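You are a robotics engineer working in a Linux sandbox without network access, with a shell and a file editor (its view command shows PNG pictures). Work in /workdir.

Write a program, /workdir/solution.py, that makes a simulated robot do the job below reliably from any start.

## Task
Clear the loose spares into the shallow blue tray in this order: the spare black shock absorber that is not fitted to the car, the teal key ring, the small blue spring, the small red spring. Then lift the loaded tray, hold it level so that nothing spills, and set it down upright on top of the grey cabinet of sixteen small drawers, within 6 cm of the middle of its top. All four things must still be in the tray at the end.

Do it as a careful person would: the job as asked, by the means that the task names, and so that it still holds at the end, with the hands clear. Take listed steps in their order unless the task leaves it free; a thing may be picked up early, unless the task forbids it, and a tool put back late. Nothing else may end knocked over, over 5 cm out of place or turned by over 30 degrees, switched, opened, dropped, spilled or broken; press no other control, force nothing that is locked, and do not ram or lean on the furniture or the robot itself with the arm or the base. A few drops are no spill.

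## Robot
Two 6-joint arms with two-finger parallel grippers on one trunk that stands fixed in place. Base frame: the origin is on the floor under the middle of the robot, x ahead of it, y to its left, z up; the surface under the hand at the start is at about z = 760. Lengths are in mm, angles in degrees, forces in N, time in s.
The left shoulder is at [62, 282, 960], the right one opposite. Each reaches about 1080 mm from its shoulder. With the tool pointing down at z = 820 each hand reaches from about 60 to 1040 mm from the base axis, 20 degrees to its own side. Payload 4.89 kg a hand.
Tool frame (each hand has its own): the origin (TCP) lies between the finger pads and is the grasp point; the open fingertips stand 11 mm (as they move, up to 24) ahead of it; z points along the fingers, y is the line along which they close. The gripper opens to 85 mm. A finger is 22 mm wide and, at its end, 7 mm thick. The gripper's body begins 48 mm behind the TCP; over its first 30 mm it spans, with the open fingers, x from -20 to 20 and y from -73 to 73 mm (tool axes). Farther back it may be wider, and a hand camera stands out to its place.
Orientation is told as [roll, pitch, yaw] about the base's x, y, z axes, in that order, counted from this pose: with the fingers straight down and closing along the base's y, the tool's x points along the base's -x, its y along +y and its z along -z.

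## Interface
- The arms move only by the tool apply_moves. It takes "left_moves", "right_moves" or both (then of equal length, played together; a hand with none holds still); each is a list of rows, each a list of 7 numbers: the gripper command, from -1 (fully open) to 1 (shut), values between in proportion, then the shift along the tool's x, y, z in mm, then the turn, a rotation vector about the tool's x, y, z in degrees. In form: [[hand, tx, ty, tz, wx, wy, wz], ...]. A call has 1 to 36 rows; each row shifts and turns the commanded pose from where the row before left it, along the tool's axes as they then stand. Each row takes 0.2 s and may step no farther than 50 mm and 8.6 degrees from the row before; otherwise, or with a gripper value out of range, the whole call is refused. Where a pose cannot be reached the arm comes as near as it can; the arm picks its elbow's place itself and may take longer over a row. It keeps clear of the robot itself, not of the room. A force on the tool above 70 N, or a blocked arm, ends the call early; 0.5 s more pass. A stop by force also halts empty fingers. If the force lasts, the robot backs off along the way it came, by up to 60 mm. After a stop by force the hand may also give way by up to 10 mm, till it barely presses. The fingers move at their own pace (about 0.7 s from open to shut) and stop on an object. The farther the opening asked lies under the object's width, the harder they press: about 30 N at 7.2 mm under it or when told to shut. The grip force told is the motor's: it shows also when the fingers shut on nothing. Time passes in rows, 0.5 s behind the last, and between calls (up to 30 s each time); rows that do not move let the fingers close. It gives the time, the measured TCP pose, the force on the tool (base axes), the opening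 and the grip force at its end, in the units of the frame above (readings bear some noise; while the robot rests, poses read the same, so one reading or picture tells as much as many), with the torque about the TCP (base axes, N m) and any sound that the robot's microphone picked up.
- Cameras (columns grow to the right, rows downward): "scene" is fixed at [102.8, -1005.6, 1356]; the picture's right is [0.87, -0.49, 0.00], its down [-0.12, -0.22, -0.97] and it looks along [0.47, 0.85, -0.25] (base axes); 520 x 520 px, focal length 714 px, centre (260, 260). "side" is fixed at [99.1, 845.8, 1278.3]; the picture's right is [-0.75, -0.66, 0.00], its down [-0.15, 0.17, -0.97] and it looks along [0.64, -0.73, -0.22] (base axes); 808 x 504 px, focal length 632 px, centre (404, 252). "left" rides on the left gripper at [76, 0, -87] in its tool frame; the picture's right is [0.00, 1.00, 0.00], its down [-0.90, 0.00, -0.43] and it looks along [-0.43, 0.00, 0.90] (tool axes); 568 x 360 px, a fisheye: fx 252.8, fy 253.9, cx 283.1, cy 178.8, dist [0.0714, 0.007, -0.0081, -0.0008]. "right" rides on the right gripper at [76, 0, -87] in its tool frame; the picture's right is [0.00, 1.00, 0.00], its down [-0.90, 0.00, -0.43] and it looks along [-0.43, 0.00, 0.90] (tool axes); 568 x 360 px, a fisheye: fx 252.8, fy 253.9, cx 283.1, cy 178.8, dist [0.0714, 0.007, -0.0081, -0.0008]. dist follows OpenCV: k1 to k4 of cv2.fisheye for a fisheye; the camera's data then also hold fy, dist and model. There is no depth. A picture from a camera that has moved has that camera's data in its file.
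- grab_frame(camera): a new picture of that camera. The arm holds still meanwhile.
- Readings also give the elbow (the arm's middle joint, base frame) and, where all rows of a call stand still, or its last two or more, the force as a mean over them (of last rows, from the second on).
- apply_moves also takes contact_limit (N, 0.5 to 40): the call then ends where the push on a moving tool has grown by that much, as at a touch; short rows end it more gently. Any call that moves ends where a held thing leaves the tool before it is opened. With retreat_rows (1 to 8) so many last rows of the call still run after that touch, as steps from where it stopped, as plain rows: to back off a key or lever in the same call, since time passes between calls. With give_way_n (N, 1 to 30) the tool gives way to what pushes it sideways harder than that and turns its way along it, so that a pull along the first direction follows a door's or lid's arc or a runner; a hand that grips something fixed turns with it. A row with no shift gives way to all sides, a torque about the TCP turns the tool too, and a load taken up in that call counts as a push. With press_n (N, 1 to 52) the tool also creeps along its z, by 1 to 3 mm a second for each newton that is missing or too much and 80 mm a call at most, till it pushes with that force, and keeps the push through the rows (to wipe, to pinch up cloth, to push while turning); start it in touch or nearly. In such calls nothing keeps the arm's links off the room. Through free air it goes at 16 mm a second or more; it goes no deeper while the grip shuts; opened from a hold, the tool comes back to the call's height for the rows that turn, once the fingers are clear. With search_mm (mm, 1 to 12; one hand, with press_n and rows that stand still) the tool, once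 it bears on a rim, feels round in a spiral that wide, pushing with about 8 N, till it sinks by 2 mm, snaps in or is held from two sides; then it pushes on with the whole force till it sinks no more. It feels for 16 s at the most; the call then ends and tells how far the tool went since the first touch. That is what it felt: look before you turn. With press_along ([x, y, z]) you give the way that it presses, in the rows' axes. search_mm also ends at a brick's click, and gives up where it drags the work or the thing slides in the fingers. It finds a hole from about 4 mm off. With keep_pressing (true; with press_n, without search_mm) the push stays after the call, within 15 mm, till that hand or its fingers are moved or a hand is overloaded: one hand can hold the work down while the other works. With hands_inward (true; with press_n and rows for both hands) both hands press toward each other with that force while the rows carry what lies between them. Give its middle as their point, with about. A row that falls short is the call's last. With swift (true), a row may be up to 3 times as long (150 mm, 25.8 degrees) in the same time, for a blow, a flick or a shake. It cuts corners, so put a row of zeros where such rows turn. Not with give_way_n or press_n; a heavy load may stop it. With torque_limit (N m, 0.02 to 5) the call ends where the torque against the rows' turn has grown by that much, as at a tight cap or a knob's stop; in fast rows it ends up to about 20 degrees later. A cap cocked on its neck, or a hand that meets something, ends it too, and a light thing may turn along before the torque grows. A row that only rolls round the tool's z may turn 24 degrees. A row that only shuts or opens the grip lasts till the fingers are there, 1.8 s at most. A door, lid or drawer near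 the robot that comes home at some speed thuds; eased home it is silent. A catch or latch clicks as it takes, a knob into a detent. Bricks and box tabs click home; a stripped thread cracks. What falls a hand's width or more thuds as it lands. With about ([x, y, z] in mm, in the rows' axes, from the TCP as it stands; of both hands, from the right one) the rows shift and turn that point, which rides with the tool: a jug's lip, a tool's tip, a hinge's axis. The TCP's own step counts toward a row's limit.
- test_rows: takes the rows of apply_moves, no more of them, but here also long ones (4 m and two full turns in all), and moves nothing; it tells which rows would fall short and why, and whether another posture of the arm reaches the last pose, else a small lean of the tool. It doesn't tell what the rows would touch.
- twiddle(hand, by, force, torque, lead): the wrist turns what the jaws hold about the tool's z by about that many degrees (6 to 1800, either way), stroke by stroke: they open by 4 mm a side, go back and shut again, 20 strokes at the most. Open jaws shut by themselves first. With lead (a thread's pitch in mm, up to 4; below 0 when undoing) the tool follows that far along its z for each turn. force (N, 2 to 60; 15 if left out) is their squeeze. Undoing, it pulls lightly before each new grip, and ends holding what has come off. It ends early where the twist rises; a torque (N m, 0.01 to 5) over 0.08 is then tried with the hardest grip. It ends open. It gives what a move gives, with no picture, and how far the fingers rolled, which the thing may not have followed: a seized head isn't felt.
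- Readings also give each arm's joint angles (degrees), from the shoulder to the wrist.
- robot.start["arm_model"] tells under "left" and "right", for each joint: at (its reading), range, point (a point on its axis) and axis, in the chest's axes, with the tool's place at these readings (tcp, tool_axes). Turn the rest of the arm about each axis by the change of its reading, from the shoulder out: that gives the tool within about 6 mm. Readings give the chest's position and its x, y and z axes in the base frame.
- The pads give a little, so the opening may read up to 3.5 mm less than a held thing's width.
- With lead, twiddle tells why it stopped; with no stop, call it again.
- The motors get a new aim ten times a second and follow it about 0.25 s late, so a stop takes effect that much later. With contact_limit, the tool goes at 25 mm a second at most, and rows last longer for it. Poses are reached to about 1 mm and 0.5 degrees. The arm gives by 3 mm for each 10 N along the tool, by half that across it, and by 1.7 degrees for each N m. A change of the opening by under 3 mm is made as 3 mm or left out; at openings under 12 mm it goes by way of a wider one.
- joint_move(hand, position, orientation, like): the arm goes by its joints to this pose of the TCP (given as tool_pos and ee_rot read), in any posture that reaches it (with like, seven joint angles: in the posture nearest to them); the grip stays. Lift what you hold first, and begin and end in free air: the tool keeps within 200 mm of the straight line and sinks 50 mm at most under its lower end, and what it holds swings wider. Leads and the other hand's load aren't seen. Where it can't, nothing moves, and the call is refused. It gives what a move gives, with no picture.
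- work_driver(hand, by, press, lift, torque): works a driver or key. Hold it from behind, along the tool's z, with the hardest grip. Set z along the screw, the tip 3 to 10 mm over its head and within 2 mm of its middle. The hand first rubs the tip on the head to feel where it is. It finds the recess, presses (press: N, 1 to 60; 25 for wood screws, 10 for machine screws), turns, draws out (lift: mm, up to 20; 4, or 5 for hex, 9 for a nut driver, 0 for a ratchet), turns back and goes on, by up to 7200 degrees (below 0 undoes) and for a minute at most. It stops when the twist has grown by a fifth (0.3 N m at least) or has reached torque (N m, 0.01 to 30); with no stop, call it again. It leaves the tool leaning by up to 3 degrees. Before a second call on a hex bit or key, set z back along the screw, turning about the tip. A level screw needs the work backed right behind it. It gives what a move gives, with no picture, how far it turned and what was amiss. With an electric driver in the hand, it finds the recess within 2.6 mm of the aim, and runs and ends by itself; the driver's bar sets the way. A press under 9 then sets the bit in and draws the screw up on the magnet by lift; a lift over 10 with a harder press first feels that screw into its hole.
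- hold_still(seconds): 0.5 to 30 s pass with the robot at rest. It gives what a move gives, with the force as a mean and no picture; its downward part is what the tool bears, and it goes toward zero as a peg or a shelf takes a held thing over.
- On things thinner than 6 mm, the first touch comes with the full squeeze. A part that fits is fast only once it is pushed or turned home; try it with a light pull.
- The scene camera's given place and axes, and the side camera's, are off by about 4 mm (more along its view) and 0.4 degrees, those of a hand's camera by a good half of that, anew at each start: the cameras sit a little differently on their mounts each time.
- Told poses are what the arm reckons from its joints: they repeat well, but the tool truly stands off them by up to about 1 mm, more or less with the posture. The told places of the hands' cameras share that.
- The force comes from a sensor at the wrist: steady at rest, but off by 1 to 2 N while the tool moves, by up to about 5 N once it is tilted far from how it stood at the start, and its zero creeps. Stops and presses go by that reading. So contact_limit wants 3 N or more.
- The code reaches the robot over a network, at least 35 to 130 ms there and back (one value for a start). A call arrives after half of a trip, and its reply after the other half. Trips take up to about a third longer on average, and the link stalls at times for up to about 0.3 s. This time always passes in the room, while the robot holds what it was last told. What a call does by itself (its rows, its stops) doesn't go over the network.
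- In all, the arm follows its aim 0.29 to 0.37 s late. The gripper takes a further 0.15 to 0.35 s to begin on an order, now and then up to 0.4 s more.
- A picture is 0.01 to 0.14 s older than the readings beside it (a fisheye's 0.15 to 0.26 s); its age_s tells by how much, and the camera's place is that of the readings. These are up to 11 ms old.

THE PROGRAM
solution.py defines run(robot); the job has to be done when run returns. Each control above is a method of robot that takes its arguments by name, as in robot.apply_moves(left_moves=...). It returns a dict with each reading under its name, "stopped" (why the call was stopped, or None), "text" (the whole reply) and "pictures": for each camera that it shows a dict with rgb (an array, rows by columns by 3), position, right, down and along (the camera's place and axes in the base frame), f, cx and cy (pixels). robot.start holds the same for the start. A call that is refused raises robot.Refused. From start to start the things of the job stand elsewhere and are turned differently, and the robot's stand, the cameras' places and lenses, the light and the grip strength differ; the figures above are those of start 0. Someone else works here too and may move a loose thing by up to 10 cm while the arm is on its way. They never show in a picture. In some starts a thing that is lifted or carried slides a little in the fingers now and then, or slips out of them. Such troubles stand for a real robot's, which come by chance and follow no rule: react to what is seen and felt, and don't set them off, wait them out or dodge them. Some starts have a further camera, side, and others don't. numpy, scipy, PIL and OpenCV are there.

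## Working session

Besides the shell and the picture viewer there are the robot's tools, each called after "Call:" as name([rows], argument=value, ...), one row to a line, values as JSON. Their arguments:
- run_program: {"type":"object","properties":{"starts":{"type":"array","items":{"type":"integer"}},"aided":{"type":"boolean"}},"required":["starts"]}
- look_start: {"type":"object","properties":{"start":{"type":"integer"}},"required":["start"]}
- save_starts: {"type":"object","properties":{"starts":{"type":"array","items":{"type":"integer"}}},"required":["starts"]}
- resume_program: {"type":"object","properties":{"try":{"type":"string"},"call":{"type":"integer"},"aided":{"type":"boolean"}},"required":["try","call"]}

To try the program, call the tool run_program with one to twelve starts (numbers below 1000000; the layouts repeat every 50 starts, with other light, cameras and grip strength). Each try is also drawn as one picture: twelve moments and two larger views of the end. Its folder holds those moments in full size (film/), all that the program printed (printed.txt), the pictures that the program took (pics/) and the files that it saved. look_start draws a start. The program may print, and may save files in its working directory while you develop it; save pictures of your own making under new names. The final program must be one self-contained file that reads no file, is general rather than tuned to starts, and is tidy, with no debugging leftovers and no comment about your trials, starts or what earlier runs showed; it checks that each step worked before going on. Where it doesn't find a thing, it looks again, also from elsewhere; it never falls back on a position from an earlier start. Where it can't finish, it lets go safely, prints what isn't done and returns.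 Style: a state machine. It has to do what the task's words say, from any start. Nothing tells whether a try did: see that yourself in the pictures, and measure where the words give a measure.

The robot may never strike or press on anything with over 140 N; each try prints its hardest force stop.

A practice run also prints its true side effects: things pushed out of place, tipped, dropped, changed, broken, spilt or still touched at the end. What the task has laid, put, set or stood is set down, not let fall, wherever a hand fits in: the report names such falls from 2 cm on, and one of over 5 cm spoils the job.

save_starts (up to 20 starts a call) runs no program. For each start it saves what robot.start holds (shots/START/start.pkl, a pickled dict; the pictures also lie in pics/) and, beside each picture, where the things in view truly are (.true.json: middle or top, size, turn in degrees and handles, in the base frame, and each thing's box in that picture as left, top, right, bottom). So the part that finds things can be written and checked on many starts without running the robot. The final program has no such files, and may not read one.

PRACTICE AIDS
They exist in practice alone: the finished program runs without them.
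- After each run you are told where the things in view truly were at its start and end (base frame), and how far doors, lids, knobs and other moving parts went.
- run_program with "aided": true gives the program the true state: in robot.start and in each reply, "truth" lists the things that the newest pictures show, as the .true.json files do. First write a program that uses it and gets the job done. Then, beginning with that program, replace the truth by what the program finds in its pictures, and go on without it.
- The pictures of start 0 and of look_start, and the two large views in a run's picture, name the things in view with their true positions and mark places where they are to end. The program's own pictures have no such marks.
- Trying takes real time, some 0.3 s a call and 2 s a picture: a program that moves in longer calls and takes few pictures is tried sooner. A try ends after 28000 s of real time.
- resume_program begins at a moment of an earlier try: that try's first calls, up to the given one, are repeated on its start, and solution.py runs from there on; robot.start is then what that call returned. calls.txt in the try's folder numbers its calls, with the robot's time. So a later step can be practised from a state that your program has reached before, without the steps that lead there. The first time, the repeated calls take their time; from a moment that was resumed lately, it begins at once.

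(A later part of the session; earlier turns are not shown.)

Call:
run_program(starts=[30,31,32,33,34,35,36,37,38,39], aided=false)

```text
start 30: the program ran to its end; ended at 330 s after 164 calls; force stops 0; side effects: none; picture: runs/023_start30/film.png
truly, at the start (base frame, mm): shock absorber middle [834.0, -328.0, 781.0], turned -90.0 degrees; parts tray middle [670.0, -203.0, 770.0], turned -102.0 degrees; key ring middle [985.0, -98.0, 777.0], turned 13.0 degrees; shock spring middle [455.0, -74.0, 772.0], turned -117.0 degrees; shock spring middle [503.0, -307.0, 772.0], turned 147.0 degrees; small parts cabinet top top [935.0, 215.0, 1060.0], turned -90.0 degrees
truly, at the end (base frame, mm): shock absorber middle [917.0, 219.0, 1072.0], turned 48.0 degrees; parts tray middle [937.0, 214.0, 1070.0], turned -10.0 degrees; key ring middle [957.0, 209.0, 1067.0], turned 63.0 degrees; shock spring middle [933.0, 203.0, 1076.0], turned -17.0 degrees; shock spring middle [909.0, 238.0, 1076.0], turned -49.0 degrees; small parts cabinet top top [935.0, 215.0, 1060.0], turned -90.0 degrees; wire spool middle [350.0, -400.0, 775.0], turned -90.0 degrees
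truly, parts that move: drive pins drawer slides from 0 (shut) to 125 (open) mm: 0 at the start, 0 to 0 on the way, 0 at the end; upper wheel nuts drawer slides from 0 (shut) to 125 (open) mm: 0 at the start, 0 to 0 on the way, 0 at the end; upper screws drawer slides from 0 (shut) to 125 (open) mm: 0 at the start, 0 to 0 on the way, 0 at the end; upper washers drawer slides from 0 (shut) to 125 (open) mm: 0 at the start, 0 to 0 on the way, 0 at the end; shocks drawer slides from 0 (shut) to 125 (open) mm: 0 at the start, 0 to 0 on the way, 0 at the end; lower wheel nuts drawer slides from 0 (shut) to 125 (open) mm: 0 at the start, 0 to 0 on the way, 0 at the end; lower screws drawer slides from 0 (shut) to 125 (open) mm: 0 at the start, 0 to 0 on the way, 0 at the end; lower washers drawer slides from 0 (shut) to 125 (open) mm: 0 at the start, 0 to 0 on the way, 0 at the end
Done: the loaded tray stands 1 mm from the middle of the cabinet's top.

start 31: the program ran to its end; ended at 361 s after 188 calls; force stops 0; side effects: none; picture: runs/023_start31/film.png
truly, at the start (base frame, mm): shock absorber middle [834.0, -278.0, 781.0], turned -90.0 degrees; parts tray middle [634.0, 14.0, 770.0], turned -90.0 degrees; key ring middle [808.0, -52.0, 777.0], turned -133.0 degrees; shock spring middle [536.0, -286.0, 772.0], turned -158.0 degrees; shock spring middle [694.0, -205.0, 772.0], turned 134.0 degrees; small parts cabinet top top [935.0, 265.0, 1060.0], turned -90.0 degrees
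truly, at the end (base frame, mm): shock absorber middle [909.0, 269.0, 1072.0], turned -42.0 degrees; parts tray middle [933.0, 264.0, 1070.0], turned 180.0 degrees; key ring middle [954.0, 266.0, 1067.0], turned 100.0 degrees; shock spring middle [902.0, 253.0, 1071.0], turned -141.0 degrees; shock spring middle [927.0, 283.0, 1076.0], turned 22.0 degrees; small parts cabinet top top [935.0, 265.0, 1060.0], turned -90.0 degrees; wire spool middle [350.0, -350.0, 775.0], turned -90.0 degrees
truly, parts that move: upper wheel nuts drawer slides from 0 (shut) to 125 (open) mm: 0 at the start, 0 to 0 on the way, 0 at the end; drive pins drawer slides from 0 (shut) to 125 (open) mm: 0 at the start, 0 to 0 on the way, 0 at the end; upper washers drawer slides from 0 (shut) to 125 (open) mm: 0 at the start, 0 to 0 on the way, 0 at the end; upper screws drawer slides from 0 (shut) to 125 (open) mm: 0 at the start, 0 to 0 on the way, 0 at the end; lower wheel nuts drawer slides from 0 (shut) to 125 (open) mm: 0 at the start, 0 to 0 on the way, 0 at the end; shocks drawer slides from 0 (shut) to 125 (open) mm: 0 at the start, 0 to 0 on the way, 0 at the end; lower washers drawer slides from 0 (shut) to 125 (open) mm: 0 at the start, 0 to 0 on the way, 0 at the end; lower screws drawer slides from 0 (shut) to 125 (open) mm: 0 at the start, 0 to 0 on the way, 0 at the end
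Setback: the blue spring is not in the hand.
The blue spring does not show in the tray.
Done: the loaded tray stands 2 mm from the middle of the cabinet's top.

start 32: the program ran to its end; ended at 310 s after 153 calls; force stops 0; side effects: none; picture: runs/023_start32/film.png
truly, at the start (base frame, mm): shock absorber middle [834.0, -278.0, 781.0], turned -90.0 degrees; parts tray middle [556.0, -20.0, 770.0], turned 24.0 degrees; key ring middle [776.0, -64.0, 777.0], turned -89.0 degrees; shock spring middle [595.0, -194.0, 772.0], turned 42.0 degrees; shock spring middle [543.0, -287.0, 772.0], turned 124.0 degrees; small parts cabinet top top [935.0, 265.0, 1060.0], turned -90.0 degrees
truly, at the end (base frame, mm): shock absorber middle [950.0, 261.0, 1072.0], turned 48.0 degrees; parts tray middle [931.0, 263.0, 1070.0], turned -10.0 degrees; key ring middle [913.0, 268.0, 1067.0], turned -89.0 degrees; shock spring middle [931.0, 275.0, 1076.0], turned -23.0 degrees; shock spring middle [962.0, 239.0, 1076.0], turned 128.0 degrees; small parts cabinet top top [935.0, 265.0, 1060.0], turned -90.0 degrees; wire spool middle [350.0, -350.0, 775.0], turned -90.0 degrees
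truly, parts that move: upper wheel nuts drawer slides from 0 (shut) to 125 (open) mm: 0 at the start, 0 to 0 on the way, 0 at the end; drive pins drawer slides from 0 (shut) to 125 (open) mm: 0 at the start, 0 to 0 on the way, 0 at the end; upper washers drawer slides from 0 (shut) to 125 (open) mm: 0 at the start, 0 to 0 on the way, 0 at the end; upper screws drawer slides from 0 (shut) to 125 (open) mm: 0 at the start, 0 to 0 on the way, 0 at the end; lower wheel nuts drawer slides from 0 (shut) to 125 (open) mm: 0 at the start, 0 to 0 on the way, 0 at the end; shocks drawer slides from 0 (shut) to 125 (open) mm: 0 at the start, 0 to 0 on the way, 0 at the end; lower washers drawer slides from 0 (shut) to 125 (open) mm: 0 at the start, 0 to 0 on the way, 0 at the end; lower screws drawer slides from 0 (shut) to 125 (open) mm: 0 at the start, 0 to 0 on the way, 0 at the end
Done: the loaded tray stands 7 mm from the middle of the cabinet's top.

start 33: the program ran to its end; ended at 401 s after 196 calls; force stops 0; side effects: none; picture: runs/023_start33/film.png
truly, at the start (base frame, mm): shock absorber middle [834.0, -228.0, 781.0], turned -90.0 degrees; parts tray middle [772.0, 176.0, 770.0], turned 117.0 degrees; key ring middle [828.0, -62.0, 777.0], turned 163.0 degrees; shock spring middle [686.0, -108.0, 772.0], turned 146.0 degrees; shock spring middle [674.0, 4.0, 772.0], turned 120.0 degrees; small parts cabinet top top [935.0, 315.0, 1060.0], turned -90.0 degrees; car work stand middle [510.0, -125.0, 785.0], turned 0.0 degrees
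truly, at the end (base frame, mm): shock absorber middle [919.0, 314.0, 1072.0], turned -42.0 degrees; parts tray middle [937.0, 316.0, 1070.0], turned -180.0 degrees; key ring middle [958.0, 315.0, 1067.0], turned -83.0 degrees; shock spring middle [932.0, 337.0, 1076.0], turned -103.0 degrees; shock spring middle [905.0, 297.0, 1076.0], turned -172.0 degrees; small parts cabinet top top [935.0, 315.0, 1060.0], turned -90.0 degrees; wire spool middle [350.0, -300.0, 775.0], turned -90.0 degrees
truly, parts that move: upper wheel nuts drawer slides from 0 (shut) to 125 (open) mm: 0 at the start, 0 to 0 on the way, 0 at the end; upper washers drawer slides from 0 (shut) to 125 (open) mm: 0 at the start, 0 to 0 on the way, 0 at the end; drive pins drawer slides from 0 (shut) to 125 (open) mm: 0 at the start, 0 to 0 on the way, 0 at the end; lower wheel nuts drawer slides from 0 (shut) to 125 (open) mm: 0 at the start, 0 to 0 on the way, 0 at the end; upper screws drawer slides from 0 (shut) to 125 (open) mm: 0 at the start, 0 to 0 on the way, 0 at the end; lower washers drawer slides from 0 (shut) to 125 (open) mm: 0 at the start, 0 to 0 on the way, 0 at the end; shocks drawer slides from 0 (shut) to 125 (open) mm: 0 at the start, 0 to 0 on the way, 0 at the end; lower screws drawer slides from 0 (shut) to 125 (open) mm: 0 at the start, 0 to 0 on the way, 0 at the end
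Setback: the tray is not in the hand.
Done: the loaded tray stands 2 mm from the middle of the cabinet's top.

start 34: the program ran to its end; ended at 301 s after 147 calls; force stops 0; side effects: none; picture: runs/023_start34/film.png
truly, at the start (base frame, mm): shock absorber middle [834.0, -278.0, 781.0], turned -90.0 degrees; parts tray middle [483.0, -29.0, 770.0], turned 126.0 degrees; key ring middle [809.0, -173.0, 777.0], turned -92.0 degrees; shock spring middle [600.0, -89.0, 772.0], turned 160.0 degrees; shock spring middle [676.0, 48.0, 772.0], turned 127.0 degrees; small parts cabinet top top [935.0, 265.0, 1060.0], turned -90.0 degrees
truly, at the end (base frame, mm): shock absorber middle [906.0, 264.0, 1072.0], turned 49.0 degrees; parts tray middle [927.0, 264.0, 1070.0], turned 170.0 degrees; key ring middle [951.0, 258.0, 1067.0], turned -135.0 degrees; shock spring middle [897.0, 287.0, 1076.0], turned -177.0 degrees; shock spring middle [944.0, 285.0, 1076.0], turned 173.0 degrees; small parts cabinet top top [935.0, 265.0, 1060.0], turned -90.0 degrees; wire spool middle [350.0, -350.0, 775.0], turned -90.0 degrees
truly, parts that move: upper wheel nuts drawer slides from 0 (shut) to 125 (open) mm: 0 at the start, 0 to 0 on the way, 0 at the end; drive pins drawer slides from 0 (shut) to 125 (open) mm: 0 at the start, 0 to 0 on the way, 0 at the end; upper washers drawer slides from 0 (shut) to 125 (open) mm: 0 at the start, 0 to 0 on the way, 0 at the end; upper screws drawer slides from 0 (shut) to 125 (open) mm: 0 at the start, 0 to 0 on the way, 0 at the end; lower wheel nuts drawer slides from 0 (shut) to 125 (open) mm: 0 at the start, 0 to 0 on the way, 0 at the end; shocks drawer slides from 0 (shut) to 125 (open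) mm: 0 at the start, 0 to 0 on the way, 0 at the end; lower washers drawer slides from 0 (shut) to 125 (open) mm: 0 at the start, 0 to 0 on the way, 0 at the end; lower screws drawer slides from 0 (shut) to 125 (open) mm: 0 at the start, 0 to 0 on the way, 0 at the end
Done: the loaded tray stands 8 mm from the middle of the cabinet's top.

start 35: the program ran to its end; ended at 334 s after 156 calls; force stops 0; side effects: none; picture: runs/023_start35/film.png
truly, at the start (base frame, mm): shock absorber middle [834.0, -278.0, 781.0], turned -90.0 degrees; parts tray middle [537.0, 17.0, 770.0], turned -180.0 degrees; key ring middle [925.0, 0.0, 777.0], turned -155.0 degrees; shock spring middle [799.0, 123.0, 772.0], turned 15.0 degrees; shock spring middle [630.0, -173.0, 772.0], turned -116.0 degrees; small parts cabinet top top [935.0, 265.0, 1060.0], turned -90.0 degrees; car work stand middle [510.0, -175.0, 785.0], turned 0.0 degrees
truly, at the end (base frame, mm): shock absorber middle [914.0, 264.0, 1072.0], turned 59.0 degrees; parts tray middle [934.0, 263.0, 1070.0], turned -179.0 degrees; key ring middle [951.0, 259.0, 1067.0], turned -138.0 degrees; shock spring middle [967.0, 251.0, 1076.0], turned 40.0 degrees; shock spring middle [900.0, 283.0, 1076.0], turned -95.0 degrees; small parts cabinet top top [935.0, 265.0, 1060.0], turned -90.0 degrees; wire spool middle [350.0, -350.0, 775.0], turned -90.0 degrees
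truly, parts that move: upper wheel nuts drawer slides from 0 (shut) to 125 (open) mm: 0 at the start, 0 to 0 on the way, 0 at the end; drive pins drawer slides from 0 (shut) to 125 (open) mm: 0 at the start, 0 to 0 on the way, 0 at the end; upper washers drawer slides from 0 (shut) to 125 (open) mm: 0 at the start, 0 to 0 on the way, 0 at the end; upper screws drawer slides from 0 (shut) to 125 (open) mm: 0 at the start, 0 to 0 on the way, 0 at the end; lower wheel nuts drawer slides from 0 (shut) to 125 (open) mm: 0 at the start, 0 to 0 on the way, 0 at the end; shocks drawer slides from 0 (shut) to 125 (open) mm: 0 at the start, 0 to 0 on the way, 0 at the end; lower washers drawer slides from 0 (shut) to 125 (open) mm: 0 at the start, 0 to 0 on the way, 0 at the end; lower screws drawer slides from 0 (shut) to 125 (open) mm: 0 at the start, 0 to 0 on the way, 0 at the end
Done: the loaded tray stands 1 mm from the middle of the cabinet's top.

start 36: the program ran to its end; ended at 329 s after 161 calls; force stops 0; side effects: none; picture: runs/023_start36/film.png
truly, at the start (base frame, mm): shock absorber middle [884.0, -328.0, 781.0], turned -90.0 degrees; parts tray middle [626.0, -99.0, 770.0], turned -75.0 degrees; key ring middle [827.0, -122.0, 777.0], turned 106.0 degrees; shock spring middle [777.0, -154.0, 772.0], turned -114.0 degrees; shock spring middle [529.0, -376.0, 772.0], turned -89.0 degrees; small parts cabinet top top [985.0, 215.0, 1060.0], turned -90.0 degrees
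truly, at the end (base frame, mm): shock absorber middle [954.0, 221.0, 1072.0], turned 59.0 degrees; parts tray middle [977.0, 216.0, 1070.0], turned -10.0 degrees; key ring middle [999.0, 211.0, 1067.0], turned 56.0 degrees; shock spring middle [980.0, 213.0, 1076.0], turned 11.0 degrees; shock spring middle [968.0, 198.0, 1076.0], turned -69.0 degrees; small parts cabinet top top [985.0, 215.0, 1060.0], turned -90.0 degrees; wire spool middle [400.0, -400.0, 775.0], turned -90.0 degrees
truly, parts that move: drive pins drawer slides from 0 (shut) to 125 (open) mm: 0 at the start, 0 to 0 on the way, 0 at the end; upper wheel nuts drawer slides from 0 (shut) to 125 (open) mm: 0 at the start, 0 to 0 on the way, 0 at the end; upper screws drawer slides from 0 (shut) to 125 (open) mm: 0 at the start, 0 to 0 on the way, 0 at the end; upper washers drawer slides from 0 (shut) to 125 (open) mm: 0 at the start, 0 to 0 on the way, 0 at the end; shocks drawer slides from 0 (shut) to 125 (open) mm: 0 at the start, 0 to 0 on the way, 0 at the end; lower wheel nuts drawer slides from 0 (shut) to 125 (open) mm: 0 at the start, 0 to 0 on the way, 0 at the end; lower screws drawer slides from 0 (shut) to 125 (open) mm: 0 at the start, 0 to 0 on the way, 0 at the end; upper pinions drawer slides from 0 (shut) to 125 (open) mm: 0 at the start, 0 to 0 on the way, 0 at the end
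Setback: the red spring is not in the hand.
Done: the loaded tray stands 7 mm from the middle of the cabinet's top.

start 37: the program ran to its end; ended at 349 s after 168 calls; force stops 0; side effects: none; picture: runs/023_start37/film.png
truly, at the start (base frame, mm): shock absorber middle [834.0, -278.0, 781.0], turned -90.0 degrees; parts tray middle [625.0, 6.0, 770.0], turned -128.0 degrees; key ring middle [981.0, -19.0, 777.0], turned 97.0 degrees; shock spring middle [607.0, -130.0, 772.0], turned 134.0 degrees; shock spring middle [606.0, -259.0, 772.0], turned 172.0 degrees; small parts cabinet top top [935.0, 265.0, 1060.0], turned -90.0 degrees
truly, at the end (base frame, mm): shock absorber middle [916.0, 268.0, 1072.0], turned -52.0 degrees; parts tray middle [937.0, 264.0, 1070.0], turned 170.0 degrees; key ring middle [960.0, 258.0, 1067.0], turned -86.0 degrees; shock spring middle [939.0, 277.0, 1076.0], turned 148.0 degrees; shock spring middle [975.0, 265.0, 1079.0], turned 154.0 degrees; small parts cabinet top top [935.0, 265.0, 1060.0], turned -90.0 degrees; wire spool middle [350.0, -350.0, 775.0], turned -90.0 degrees
truly, parts that move: upper wheel nuts drawer slides from 0 (shut) to 125 (open) mm: 0 at the start, 0 to 0 on the way, 0 at the end; drive pins drawer slides from 0 (shut) to 125 (open) mm: 0 at the start, 0 to 0 on the way, 0 at the end; upper washers drawer slides from 0 (shut) to 125 (open) mm: 0 at the start, 0 to 0 on the way, 0 at the end; upper screws drawer slides from 0 (shut) to 125 (open) mm: 0 at the start, 0 to 0 on the way, 0 at the end; lower wheel nuts drawer slides from 0 (shut) to 125 (open) mm: 0 at the start, 0 to 0 on the way, 0 at the end; shocks drawer slides from 0 (shut) to 125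 (open) mm: 0 at the start, 0 to 0 on the way, 0 at the end; lower washers drawer slides from 0 (shut) to 125 (open) mm: 0 at the start, 0 to 0 on the way, 0 at the end; lower screws drawer slides from 0 (shut) to 125 (open) mm: 0 at the start, 0 to 0 on the way, 0 at the end
Done: the loaded tray stands 0 mm from the middle of the cabinet's top.

start 38: the program ran to its end; ended at 321 s after 159 calls; force stops 0; side effects: none; picture: runs/023_start38/film.png
truly, at the start (base frame, mm): shock absorber middle [834.0, -278.0, 781.0], turned -90.0 degrees; parts tray middle [499.0, 16.0, 770.0], turned -168.0 degrees; key ring middle [890.0, -110.0, 777.0], turned 76.0 degrees; shock spring middle [678.0, -251.0, 772.0], turned -95.0 degrees; shock spring middle [552.0, -73.0, 772.0], turned 99.0 degrees; small parts cabinet top top [935.0, 265.0, 1060.0], turned -90.0 degrees
truly, at the end (base frame, mm): shock absorber middle [914.0, 266.0, 1072.0], turned 48.0 degrees; parts tray middle [935.0, 262.0, 1070.0], turned 170.0 degrees; key ring middle [958.0, 259.0, 1067.0], turned 61.0 degrees; shock spring middle [932.0, 252.0, 1076.0], turned -146.0 degrees; shock spring middle [908.0, 288.0, 1076.0], turned 78.0 degrees; small parts cabinet top top [935.0, 265.0, 1060.0], turned -90.0 degrees; wire spool middle [350.0, -350.0, 775.0], turned -90.0 degrees
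truly, parts that move: upper wheel nuts drawer slides from 0 (shut) to 125 (open) mm: 0 at the start, 0 to 0 on the way, 0 at the end; drive pins drawer slides from 0 (shut) to 125 (open) mm: 0 at the start, 0 to 0 on the way, 0 at the end; upper washers drawer slides from 0 (shut) to 125 (open) mm: 0 at the start, 0 to 0 on the way, 0 at the end; upper screws drawer slides from 0 (shut) to 125 (open) mm: 0 at the start, 0 to 0 on the way, 0 at the end; lower wheel nuts drawer slides from 0 (shut) to 125 (open) mm: 0 at the start, 0 to 0 on the way, 0 at the end; shocks drawer slides from 0 (shut) to 125 (open) mm: 0 at the start, 0 to 0 on the way, 0 at the end; lower washers drawer slides from 0 (shut) to 125 (open) mm: 0 at the start, 0 to 0 on the way, 0 at the end; lower screws drawer slides from 0 (shut) to 125 (open) mm: 0 at the start, 0 to 0 on the way, 0 at the end
Done: the loaded tray stands 2 mm from the middle of the cabinet's top.

start 39: the program ran to its end; ended at 390 s after 191 calls; force stops 0; side effects: none; picture: runs/023_start39/film.png
truly, at the start (base frame, mm): shock absorber middle [834.0, -228.0, 781.0], turned -90.0 degrees; parts tray middle [657.0, -26.0, 770.0], turned 173.0 degrees; key ring middle [899.0, 58.0, 777.0], turned -94.0 degrees; shock spring middle [737.0, 182.0, 772.0], turned 81.0 degrees; shock spring middle [577.0, 49.0, 772.0], turned 10.0 degrees; small parts cabinet top top [935.0, 315.0, 1060.0], turned -90.0 degrees
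truly, at the end (base frame, mm): shock absorber middle [956.0, 310.0, 1072.0], turned 57.0 degrees; parts tray middle [935.0, 315.0, 1070.0], turned 170.0 degrees; key ring middle [914.0, 320.0, 1067.0], turned -125.0 degrees; shock spring middle [934.0, 317.0, 1076.0], turned 41.0 degrees; shock spring middle [950.0, 332.0, 1076.0], turned 18.0 degrees; small parts cabinet top top [935.0, 315.0, 1060.0], turned -90.0 degrees; wire spool middle [350.0, -300.0, 775.0], turned -90.0 degrees
truly, parts that move: upper wheel nuts drawer slides from 0 (shut) to 125 (open) mm: 0 at the start, 0 to 0 on the way, 0 at the end; upper washers drawer slides from 0 (shut) to 125 (open) mm: 0 at the start, 0 to 0 on the way, 0 at the end; drive pins drawer slides from 0 (shut) to 125 (open) mm: 0 at the start, 0 to 0 on the way, 0 at the end; lower wheel nuts drawer slides from 0 (shut) to 125 (open) mm: 0 at the start, 0 to 0 on the way, 0 at the end; upper screws drawer slides from 0 (shut) to 125 (open) mm: 0 at the start, 0 to 0 on the way, 0 at the end; lower washers drawer slides from 0 (shut) to 125 (open) mm: 0 at the start, 0 to 0 on the way, 0 at the end; shocks drawer slides from 0 (shut) to 125 (open) mm: 0 at the start, 0 to 0 on the way, 0 at the end; lower screws drawer slides from 0 (shut) to 125 (open) mm: 0 at the start, 0 to 0 on the way, 0 at the end
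Setback: the key ring is not in the hand.
Setback: the key ring is not where it was.
Done: the loaded tray stands 1 mm from the middle of the cabinet's top.
```

```bash
cd /workdir && ls runs/023_start33 runs/023_start33/film; python - <<'EOF'
import numpy as np
E={30:([917,219,1072],[937,214,1070],-10,[957,209,1067],[933,203,1076],[909,238,1076],[935,215]),
31:([909,269,1072],[933,264,1070],180,[954,266,1067],[902,253,1071],[927,283,1076],[935,265]),
32:([950,261,1072],[931,263,1070],-10,[913,268,1067],[931,275,1076],[962,239,1076],[935,265]),
33:([919,314,1072],[937,316,1070],-180,[958,315,1067],[932,337,1076],[905,297,1076],[935,315]),
34:([906,264,1072],[927,264,1070],170,[951,258,1067],[897,287,1076],[944,285,1076],[935,265]),
35:([914,264,1072],[934,263,1070],-179,[951,259,1067],[967,251,1076],[900,283,1076],[935,265]),
36:([954,221,1072],[977,216,1070],-10,[999,211,1067],[980,213,1076],[968,198,1076],[985,215]),
37:([916,268,1072],[937,264,1070],170,[960,258,1067],[939,277,1076],[975,265,1079],[935,265]),
38:([914,266,1072],[935,262,1070],170,[958,259,1067],[932,252,1076],[908,288,1076],[935,265]),
39:([956,310,1072],[935,315,1070],170,[914,320,1067],[934,317,1076],[950,332,1076],[935,315])}
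for s,(sh,tr,yaw,k,a,b,c) in E.items():
    y=np.radians(yaw);R=np.array([[np.cos(y),-np.sin(y)],[np.sin(y),np.cos(y)]])
    loc=[((np.array(p[:2])-tr[:2])@R).round().astype(int).tolist()+[p[2]-1060] for p in (sh,k,a,b)]
    print(s,'off %.0f'%np.linalg.norm(np.array(tr[:2])-c),loc,all(abs(l[0])<47 and abs(l[1])<34.5 and l[2]<20 for l in loc))
EOF
head -c 1500 runs/023_start33/calls.txt
```

```text
runs/023_start33:
calls.txt
film
film.png
pics
printed.txt
solution.py

runs/023_start33/film:
00_0s.png
01_19s.png
02_43s.png
03_71s.png
04_97s.png
05_120s.png
06_153s.png
07_186s.png
08_234s.png
09_278s.png
10_348s.png
11_401s.png
30 off 2 [[-21, 1, 12], [21, -1, 7], [-2, -12, 16], [-32, 19, 16]] True
31 off 2 [[24, -5, 12], [-21, -2, 7], [31, 11, 11], [6, -19, 16]] True
32 off 4 [[19, 1, 12], [-19, 2, 7], [-2, 12, 16], [35, -18, 16]] True
33 off 2 [[18, 2, 12], [-21, 1, 7], [5, -21, 16], [32, 19, 16]] True
34 off 8 [[21, 4, 12], [-25, 2, 7], [34, -17, 16], [-13, -24, 16]] True
35 off 2 [[20, -1, 12], [-17, 4, 7], [-33, 13, 16], [34, -21, 16]] True
36 off 8 [[-24, 1, 12], [23, -1, 7], [3, -2, 16], [-6, -19, 16]] True
37 off 2 [[21, 0, 12], [-24, 2, 7], [0, -13, 16], [-37, -8, 19]] True
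38 off 3 [[21, 0, 12], [-23, -1, 7], [1, 10, 16], [31, -21, 16]] True
39 off 0 [[-22, 1, 12], [22, -1, 7], [1, -2, 16], [-12, -19, 16]] True
1 2.3 s apply_moves
2 2.4 s grab_frame
3 4.4 s apply_moves
4 4.5 s grab_frame
5 6.8 s apply_moves
6 6.9 s grab_frame
7 9.1 s apply_moves
8 9.2 s grab_frame
9 12.3 s apply_moves
10 12.4 s grab_frame
11 15.1 s apply_moves
12 15.2 s grab_frame
13 18.6 s apply_moves
14 18.6 s grab_frame
15 22.0 s apply_moves
16 22.1 s grab_frame
17 25.9 s apply_moves
18 25.9 s grab_frame
19 28.9 s apply_moves
20 31.2 s apply_moves
21 31.3 s grab_frame
22 33.9 s apply_moves
23 34.0 s grab_frame
24 36.7 s apply_moves
25 36.8 s grab_frame
26 41.0 s apply_moves
27 41.1 s grab_frame
28 43.3 s apply_moves
29 43.4 s grab_frame
30 53.3 s apply_moves
31 57.3 s apply_moves
32 57.4 s grab_frame
33 63.9 s apply_moves
34 66.5 s apply_moves
35 66.5 s grab_frame
36 71.3 s apply_moves
37 71.4 s grab_frame
38 72.9 s apply_moves
39 74.7 s apply_moves
40 74.8 s grab_frame
41 76.6 s apply_moves
42 78.2 s apply_moves
43 79.9 s apply_moves
44 82.7 s apply_moves
45 82.8 s grab_frame
46 84.6 s apply_moves
47 84.7 s grab_frame
48 91.1 s apply_moves
49 96.6 s apply_moves
50 96.7 s grab_frame
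51 101.5 s apply_moves
52 101.6 s grab_frame
53 103.2 s apply_moves
54 105.9 s apply_moves
55 106.0 s grab_frame
56 114.1 s apply_moves
57 115.8 s apply_moves
58 115.9 s grab_frame
59 120.4 s apply_moves
60 121.7 s apply_moves
61 123.3 s apply_moves
62 124.8 s apply_moves
63 126.5 s apply_moves
64 128.1 s apply_moves
65 128.2 s grab_frame
66 132.6 s apply_moves
67 136.9 s apply_moves
68 137.0 s grab_frame
69 138.8 s apply_moves
70 138
```

View /workdir/runs/023_start33/film.png

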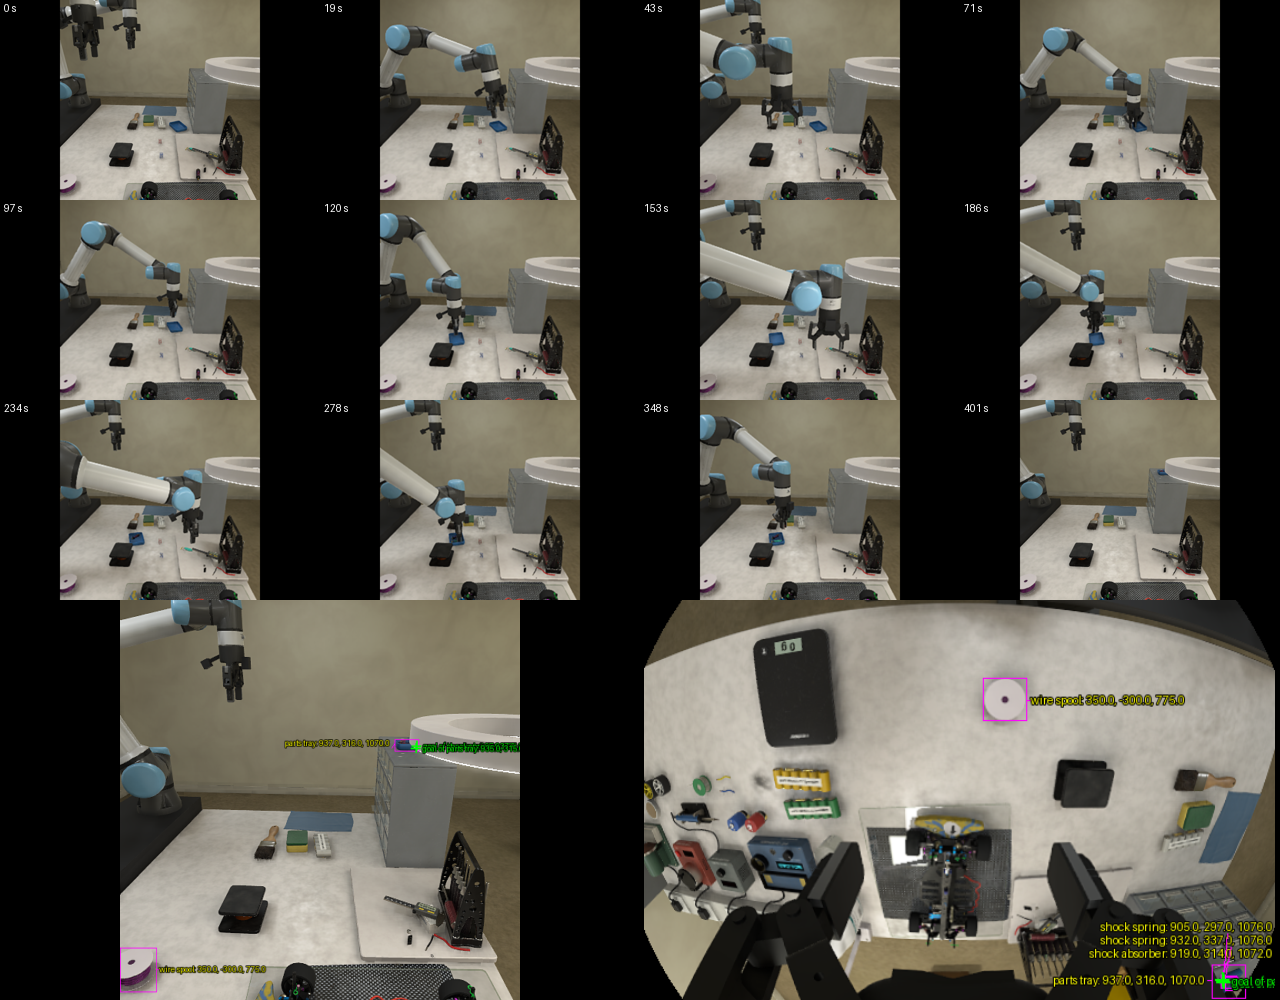

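```bash
cd /workdir && ls runs/023_start33/pics | grep png | tr '\n' ' '; echo; cat mont.py; for s in 31 36 39; do echo $s; ls runs/023_start$s/pics | grep png | tr '\n' ' '; echo; done
```

```text
000_left.png 000_right.png 000_scene.png 000_side.png 002_right.png 004_left.png 007_left.png 009_left.png 012_left.png 014_left.png 017_left.png 019_left.png 022_left.png 026_right.png 028_right.png 031_right.png 033_right.png 036_right.png 040_left.png 044_left.png 047_left.png 050_left.png 057_left.png 059_left.png 064_left.png 066_left.png 070_left.png 074_left.png 083_left.png 087_right.png 089_right.png 092_right.png 096_right.png 100_right.png 107_right.png 110_right.png 112_right.png 118_right.png 120_right.png 122_right.png 125_right.png 127_right.png 137_right.png 139_right.png 141_right.png 144_right.png 147_right.png 154_right.png 156_right.png 159_right.png 164_right.png 166_right.png 168_right.png 172_right.png 177_right.png 179_right.png 182_right.png 187_right.png 191_left.png 193_left.png 196_left.png 202_left.png 204_left.png 206_left.png 211_left.png 213_left.png 216_left.png 218_left.png 221_left.png 223_left.png 225_left.png 231_left.png 
import sys,cv2,numpy as np
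# usage: mont.py out cols scale files...
out=sys.argv[1]; cols=int(sys.argv[2]); sc=float(sys.argv[3])
ims=[cv2.imread(f) for f in sys.argv[4:]]
ims=[cv2.resize(i,None,fx=sc,fy=sc,interpolation=cv2.INTER_CUBIC if sc>1 else cv2.INTER_AREA) for i in ims]
for i,f in zip(ims,sys.argv[4:]): cv2.putText(i,f[-32:],(4,14),0,0.45,(0,255,255),1)
h=max(i.shape[0] for i in ims); w=max(i.shape[1] for i in ims)
rows=(len(ims)+cols-1)//cols
M=np.zeros((rows*h,cols*w,3),np.uint8)
for k,i in enumerate(ims): M[k//cols*h:k//cols*h+i.shape[0],k%cols*w:k%cols*w+i.shape[1]]=i
cv2.imwrite(out,M)
31
000_left.png 000_right.png 000_scene.png 000_side.png 002_right.png 005_left.png 007_left.png 009_left.png 012_left.png 014_left.png 017_left.png 019_left.png 022_left.png 026_right.png 028_right.png 031_right.png 033_right.png 036_right.png 039_right.png 041_right.png 044_right.png 048_right.png 052_right.png 060_right.png 063_right.png 065_right.png 071_right.png 074_right.png 076_right.png 080_right.png 087_right.png 090_right.png 092_right.png 098_right.png 100_right.png 103_right.png 106_right.png 116_right.png 118_right.png 120_right.png 122_right.png 125_right.png 127_right.png 129_right.png 131_right.png 134_right.png 137_right.png 149_right.png 151_right.png 153_right.png 156_right.png 159_right.png 166_right.png 168_right.png 171_right.png 176_right.png 178_right.png 180_right.png 184_right.png 189_right.png 192_right.png 194_right.png 199_right.png 203_left.png 205_left.png 207_left.png 211_left.png 213_left.png 215_left.png 220_left.png 
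36
000_left.png 000_right.png 000_scene.png 000_side.png 002_right.png 004_left.png 007_left.png 009_left.png 012_left.png 014_left.png 017_left.png 019_left.png 022_left.png 026_right.png 028_right.png 031_right.png 033_right.png 036_right.png 039_right.png 041_right.png 044_right.png 048_right.png 052_right.png 060_right.png 063_right.png 065_right.png 072_right.png 074_right.png 076_right.png 079_right.png 081_right.png 085_right.png 093_right.png 095_right.png 098_right.png 103_right.png 106_right.png 108_right.png 110_right.png 113_right.png 116_right.png 122_right.png 125_right.png 127_right.png 133_right.png 135_right.png 137_right.png 140_right.png 148_right.png 150_right.png 154_right.png 160_right.png 162_right.png 164_right.png 170_right.png 173_left.png 176_left.png 178_left.png 181_left.png 183_left.png 186_left.png 191_left.png 
39
000_left.png 000_right.png 000_scene.png 000_side.png 002_right.png 005_left.png 007_left.png 009_left.png 012_left.png 014_left.png 017_left.png 019_left.png 022_left.png 026_right.png 028_right.png 031_right.png 033_right.png 036_right.png 039_right.png 041_right.png 044_right.png 048_right.png 052_right.png 060_right.png 063_right.png 065_right.png 072_right.png 076_left.png 078_left.png 081_left.png 085_left.png 090_right.png 101_left.png 103_left.png 106_left.png 108_left.png 110_left.png 113_left.png 115_left.png 117_left.png 120_left.png 123_right.png 125_right.png 128_right.png 130_right.png 132_right.png 134_right.png 138_right.png 145_right.png 147_right.png 149_right.png 155_right.png 159_left.png 161_left.png 164_left.png 170_left.png 172_left.png 174_left.png 180_left.png 182_left.png 184_left.png 189_right.png 194_right.png 196_right.png 199_right.png 204_right.png 207_left.png 210_left.png 212_left.png 215_left.png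 217_left.png 219_left.png 225_left.png 
```

```bash
cd /workdir && P=runs/023_start33/pics; Q=runs/023_start31/pics; python mont.py v/fin_a.png 4 0.7 $P/047_left.png $P/050_left.png $P/057_left.png $P/059_left.png $P/064_left.png $P/066_left.png $P/070_left.png $P/074_left.png $Q/106_right.png $Q/116_right.png $Q/118_right.png $Q/120_right.png $Q/122_right.png $Q/125_right.png $Q/127_right.png $Q/129_right.png; P=runs/023_start36/pics; Q=runs/023_start39/pics; python mont.py v/fin_b.png 4 0.7 $P/140_right.png $P/148_right.png $P/150_right.png $P/154_right.png $P/160_right.png $P/162_right.png $P/164_right.png $P/170_right.png $Q/085_left.png $Q/090_right.png $Q/101_left.png $Q/103_left.png $Q/106_left.png $Q/108_left.png $Q/110_left.png $Q/113_left.png
```

```text
(no output)
```

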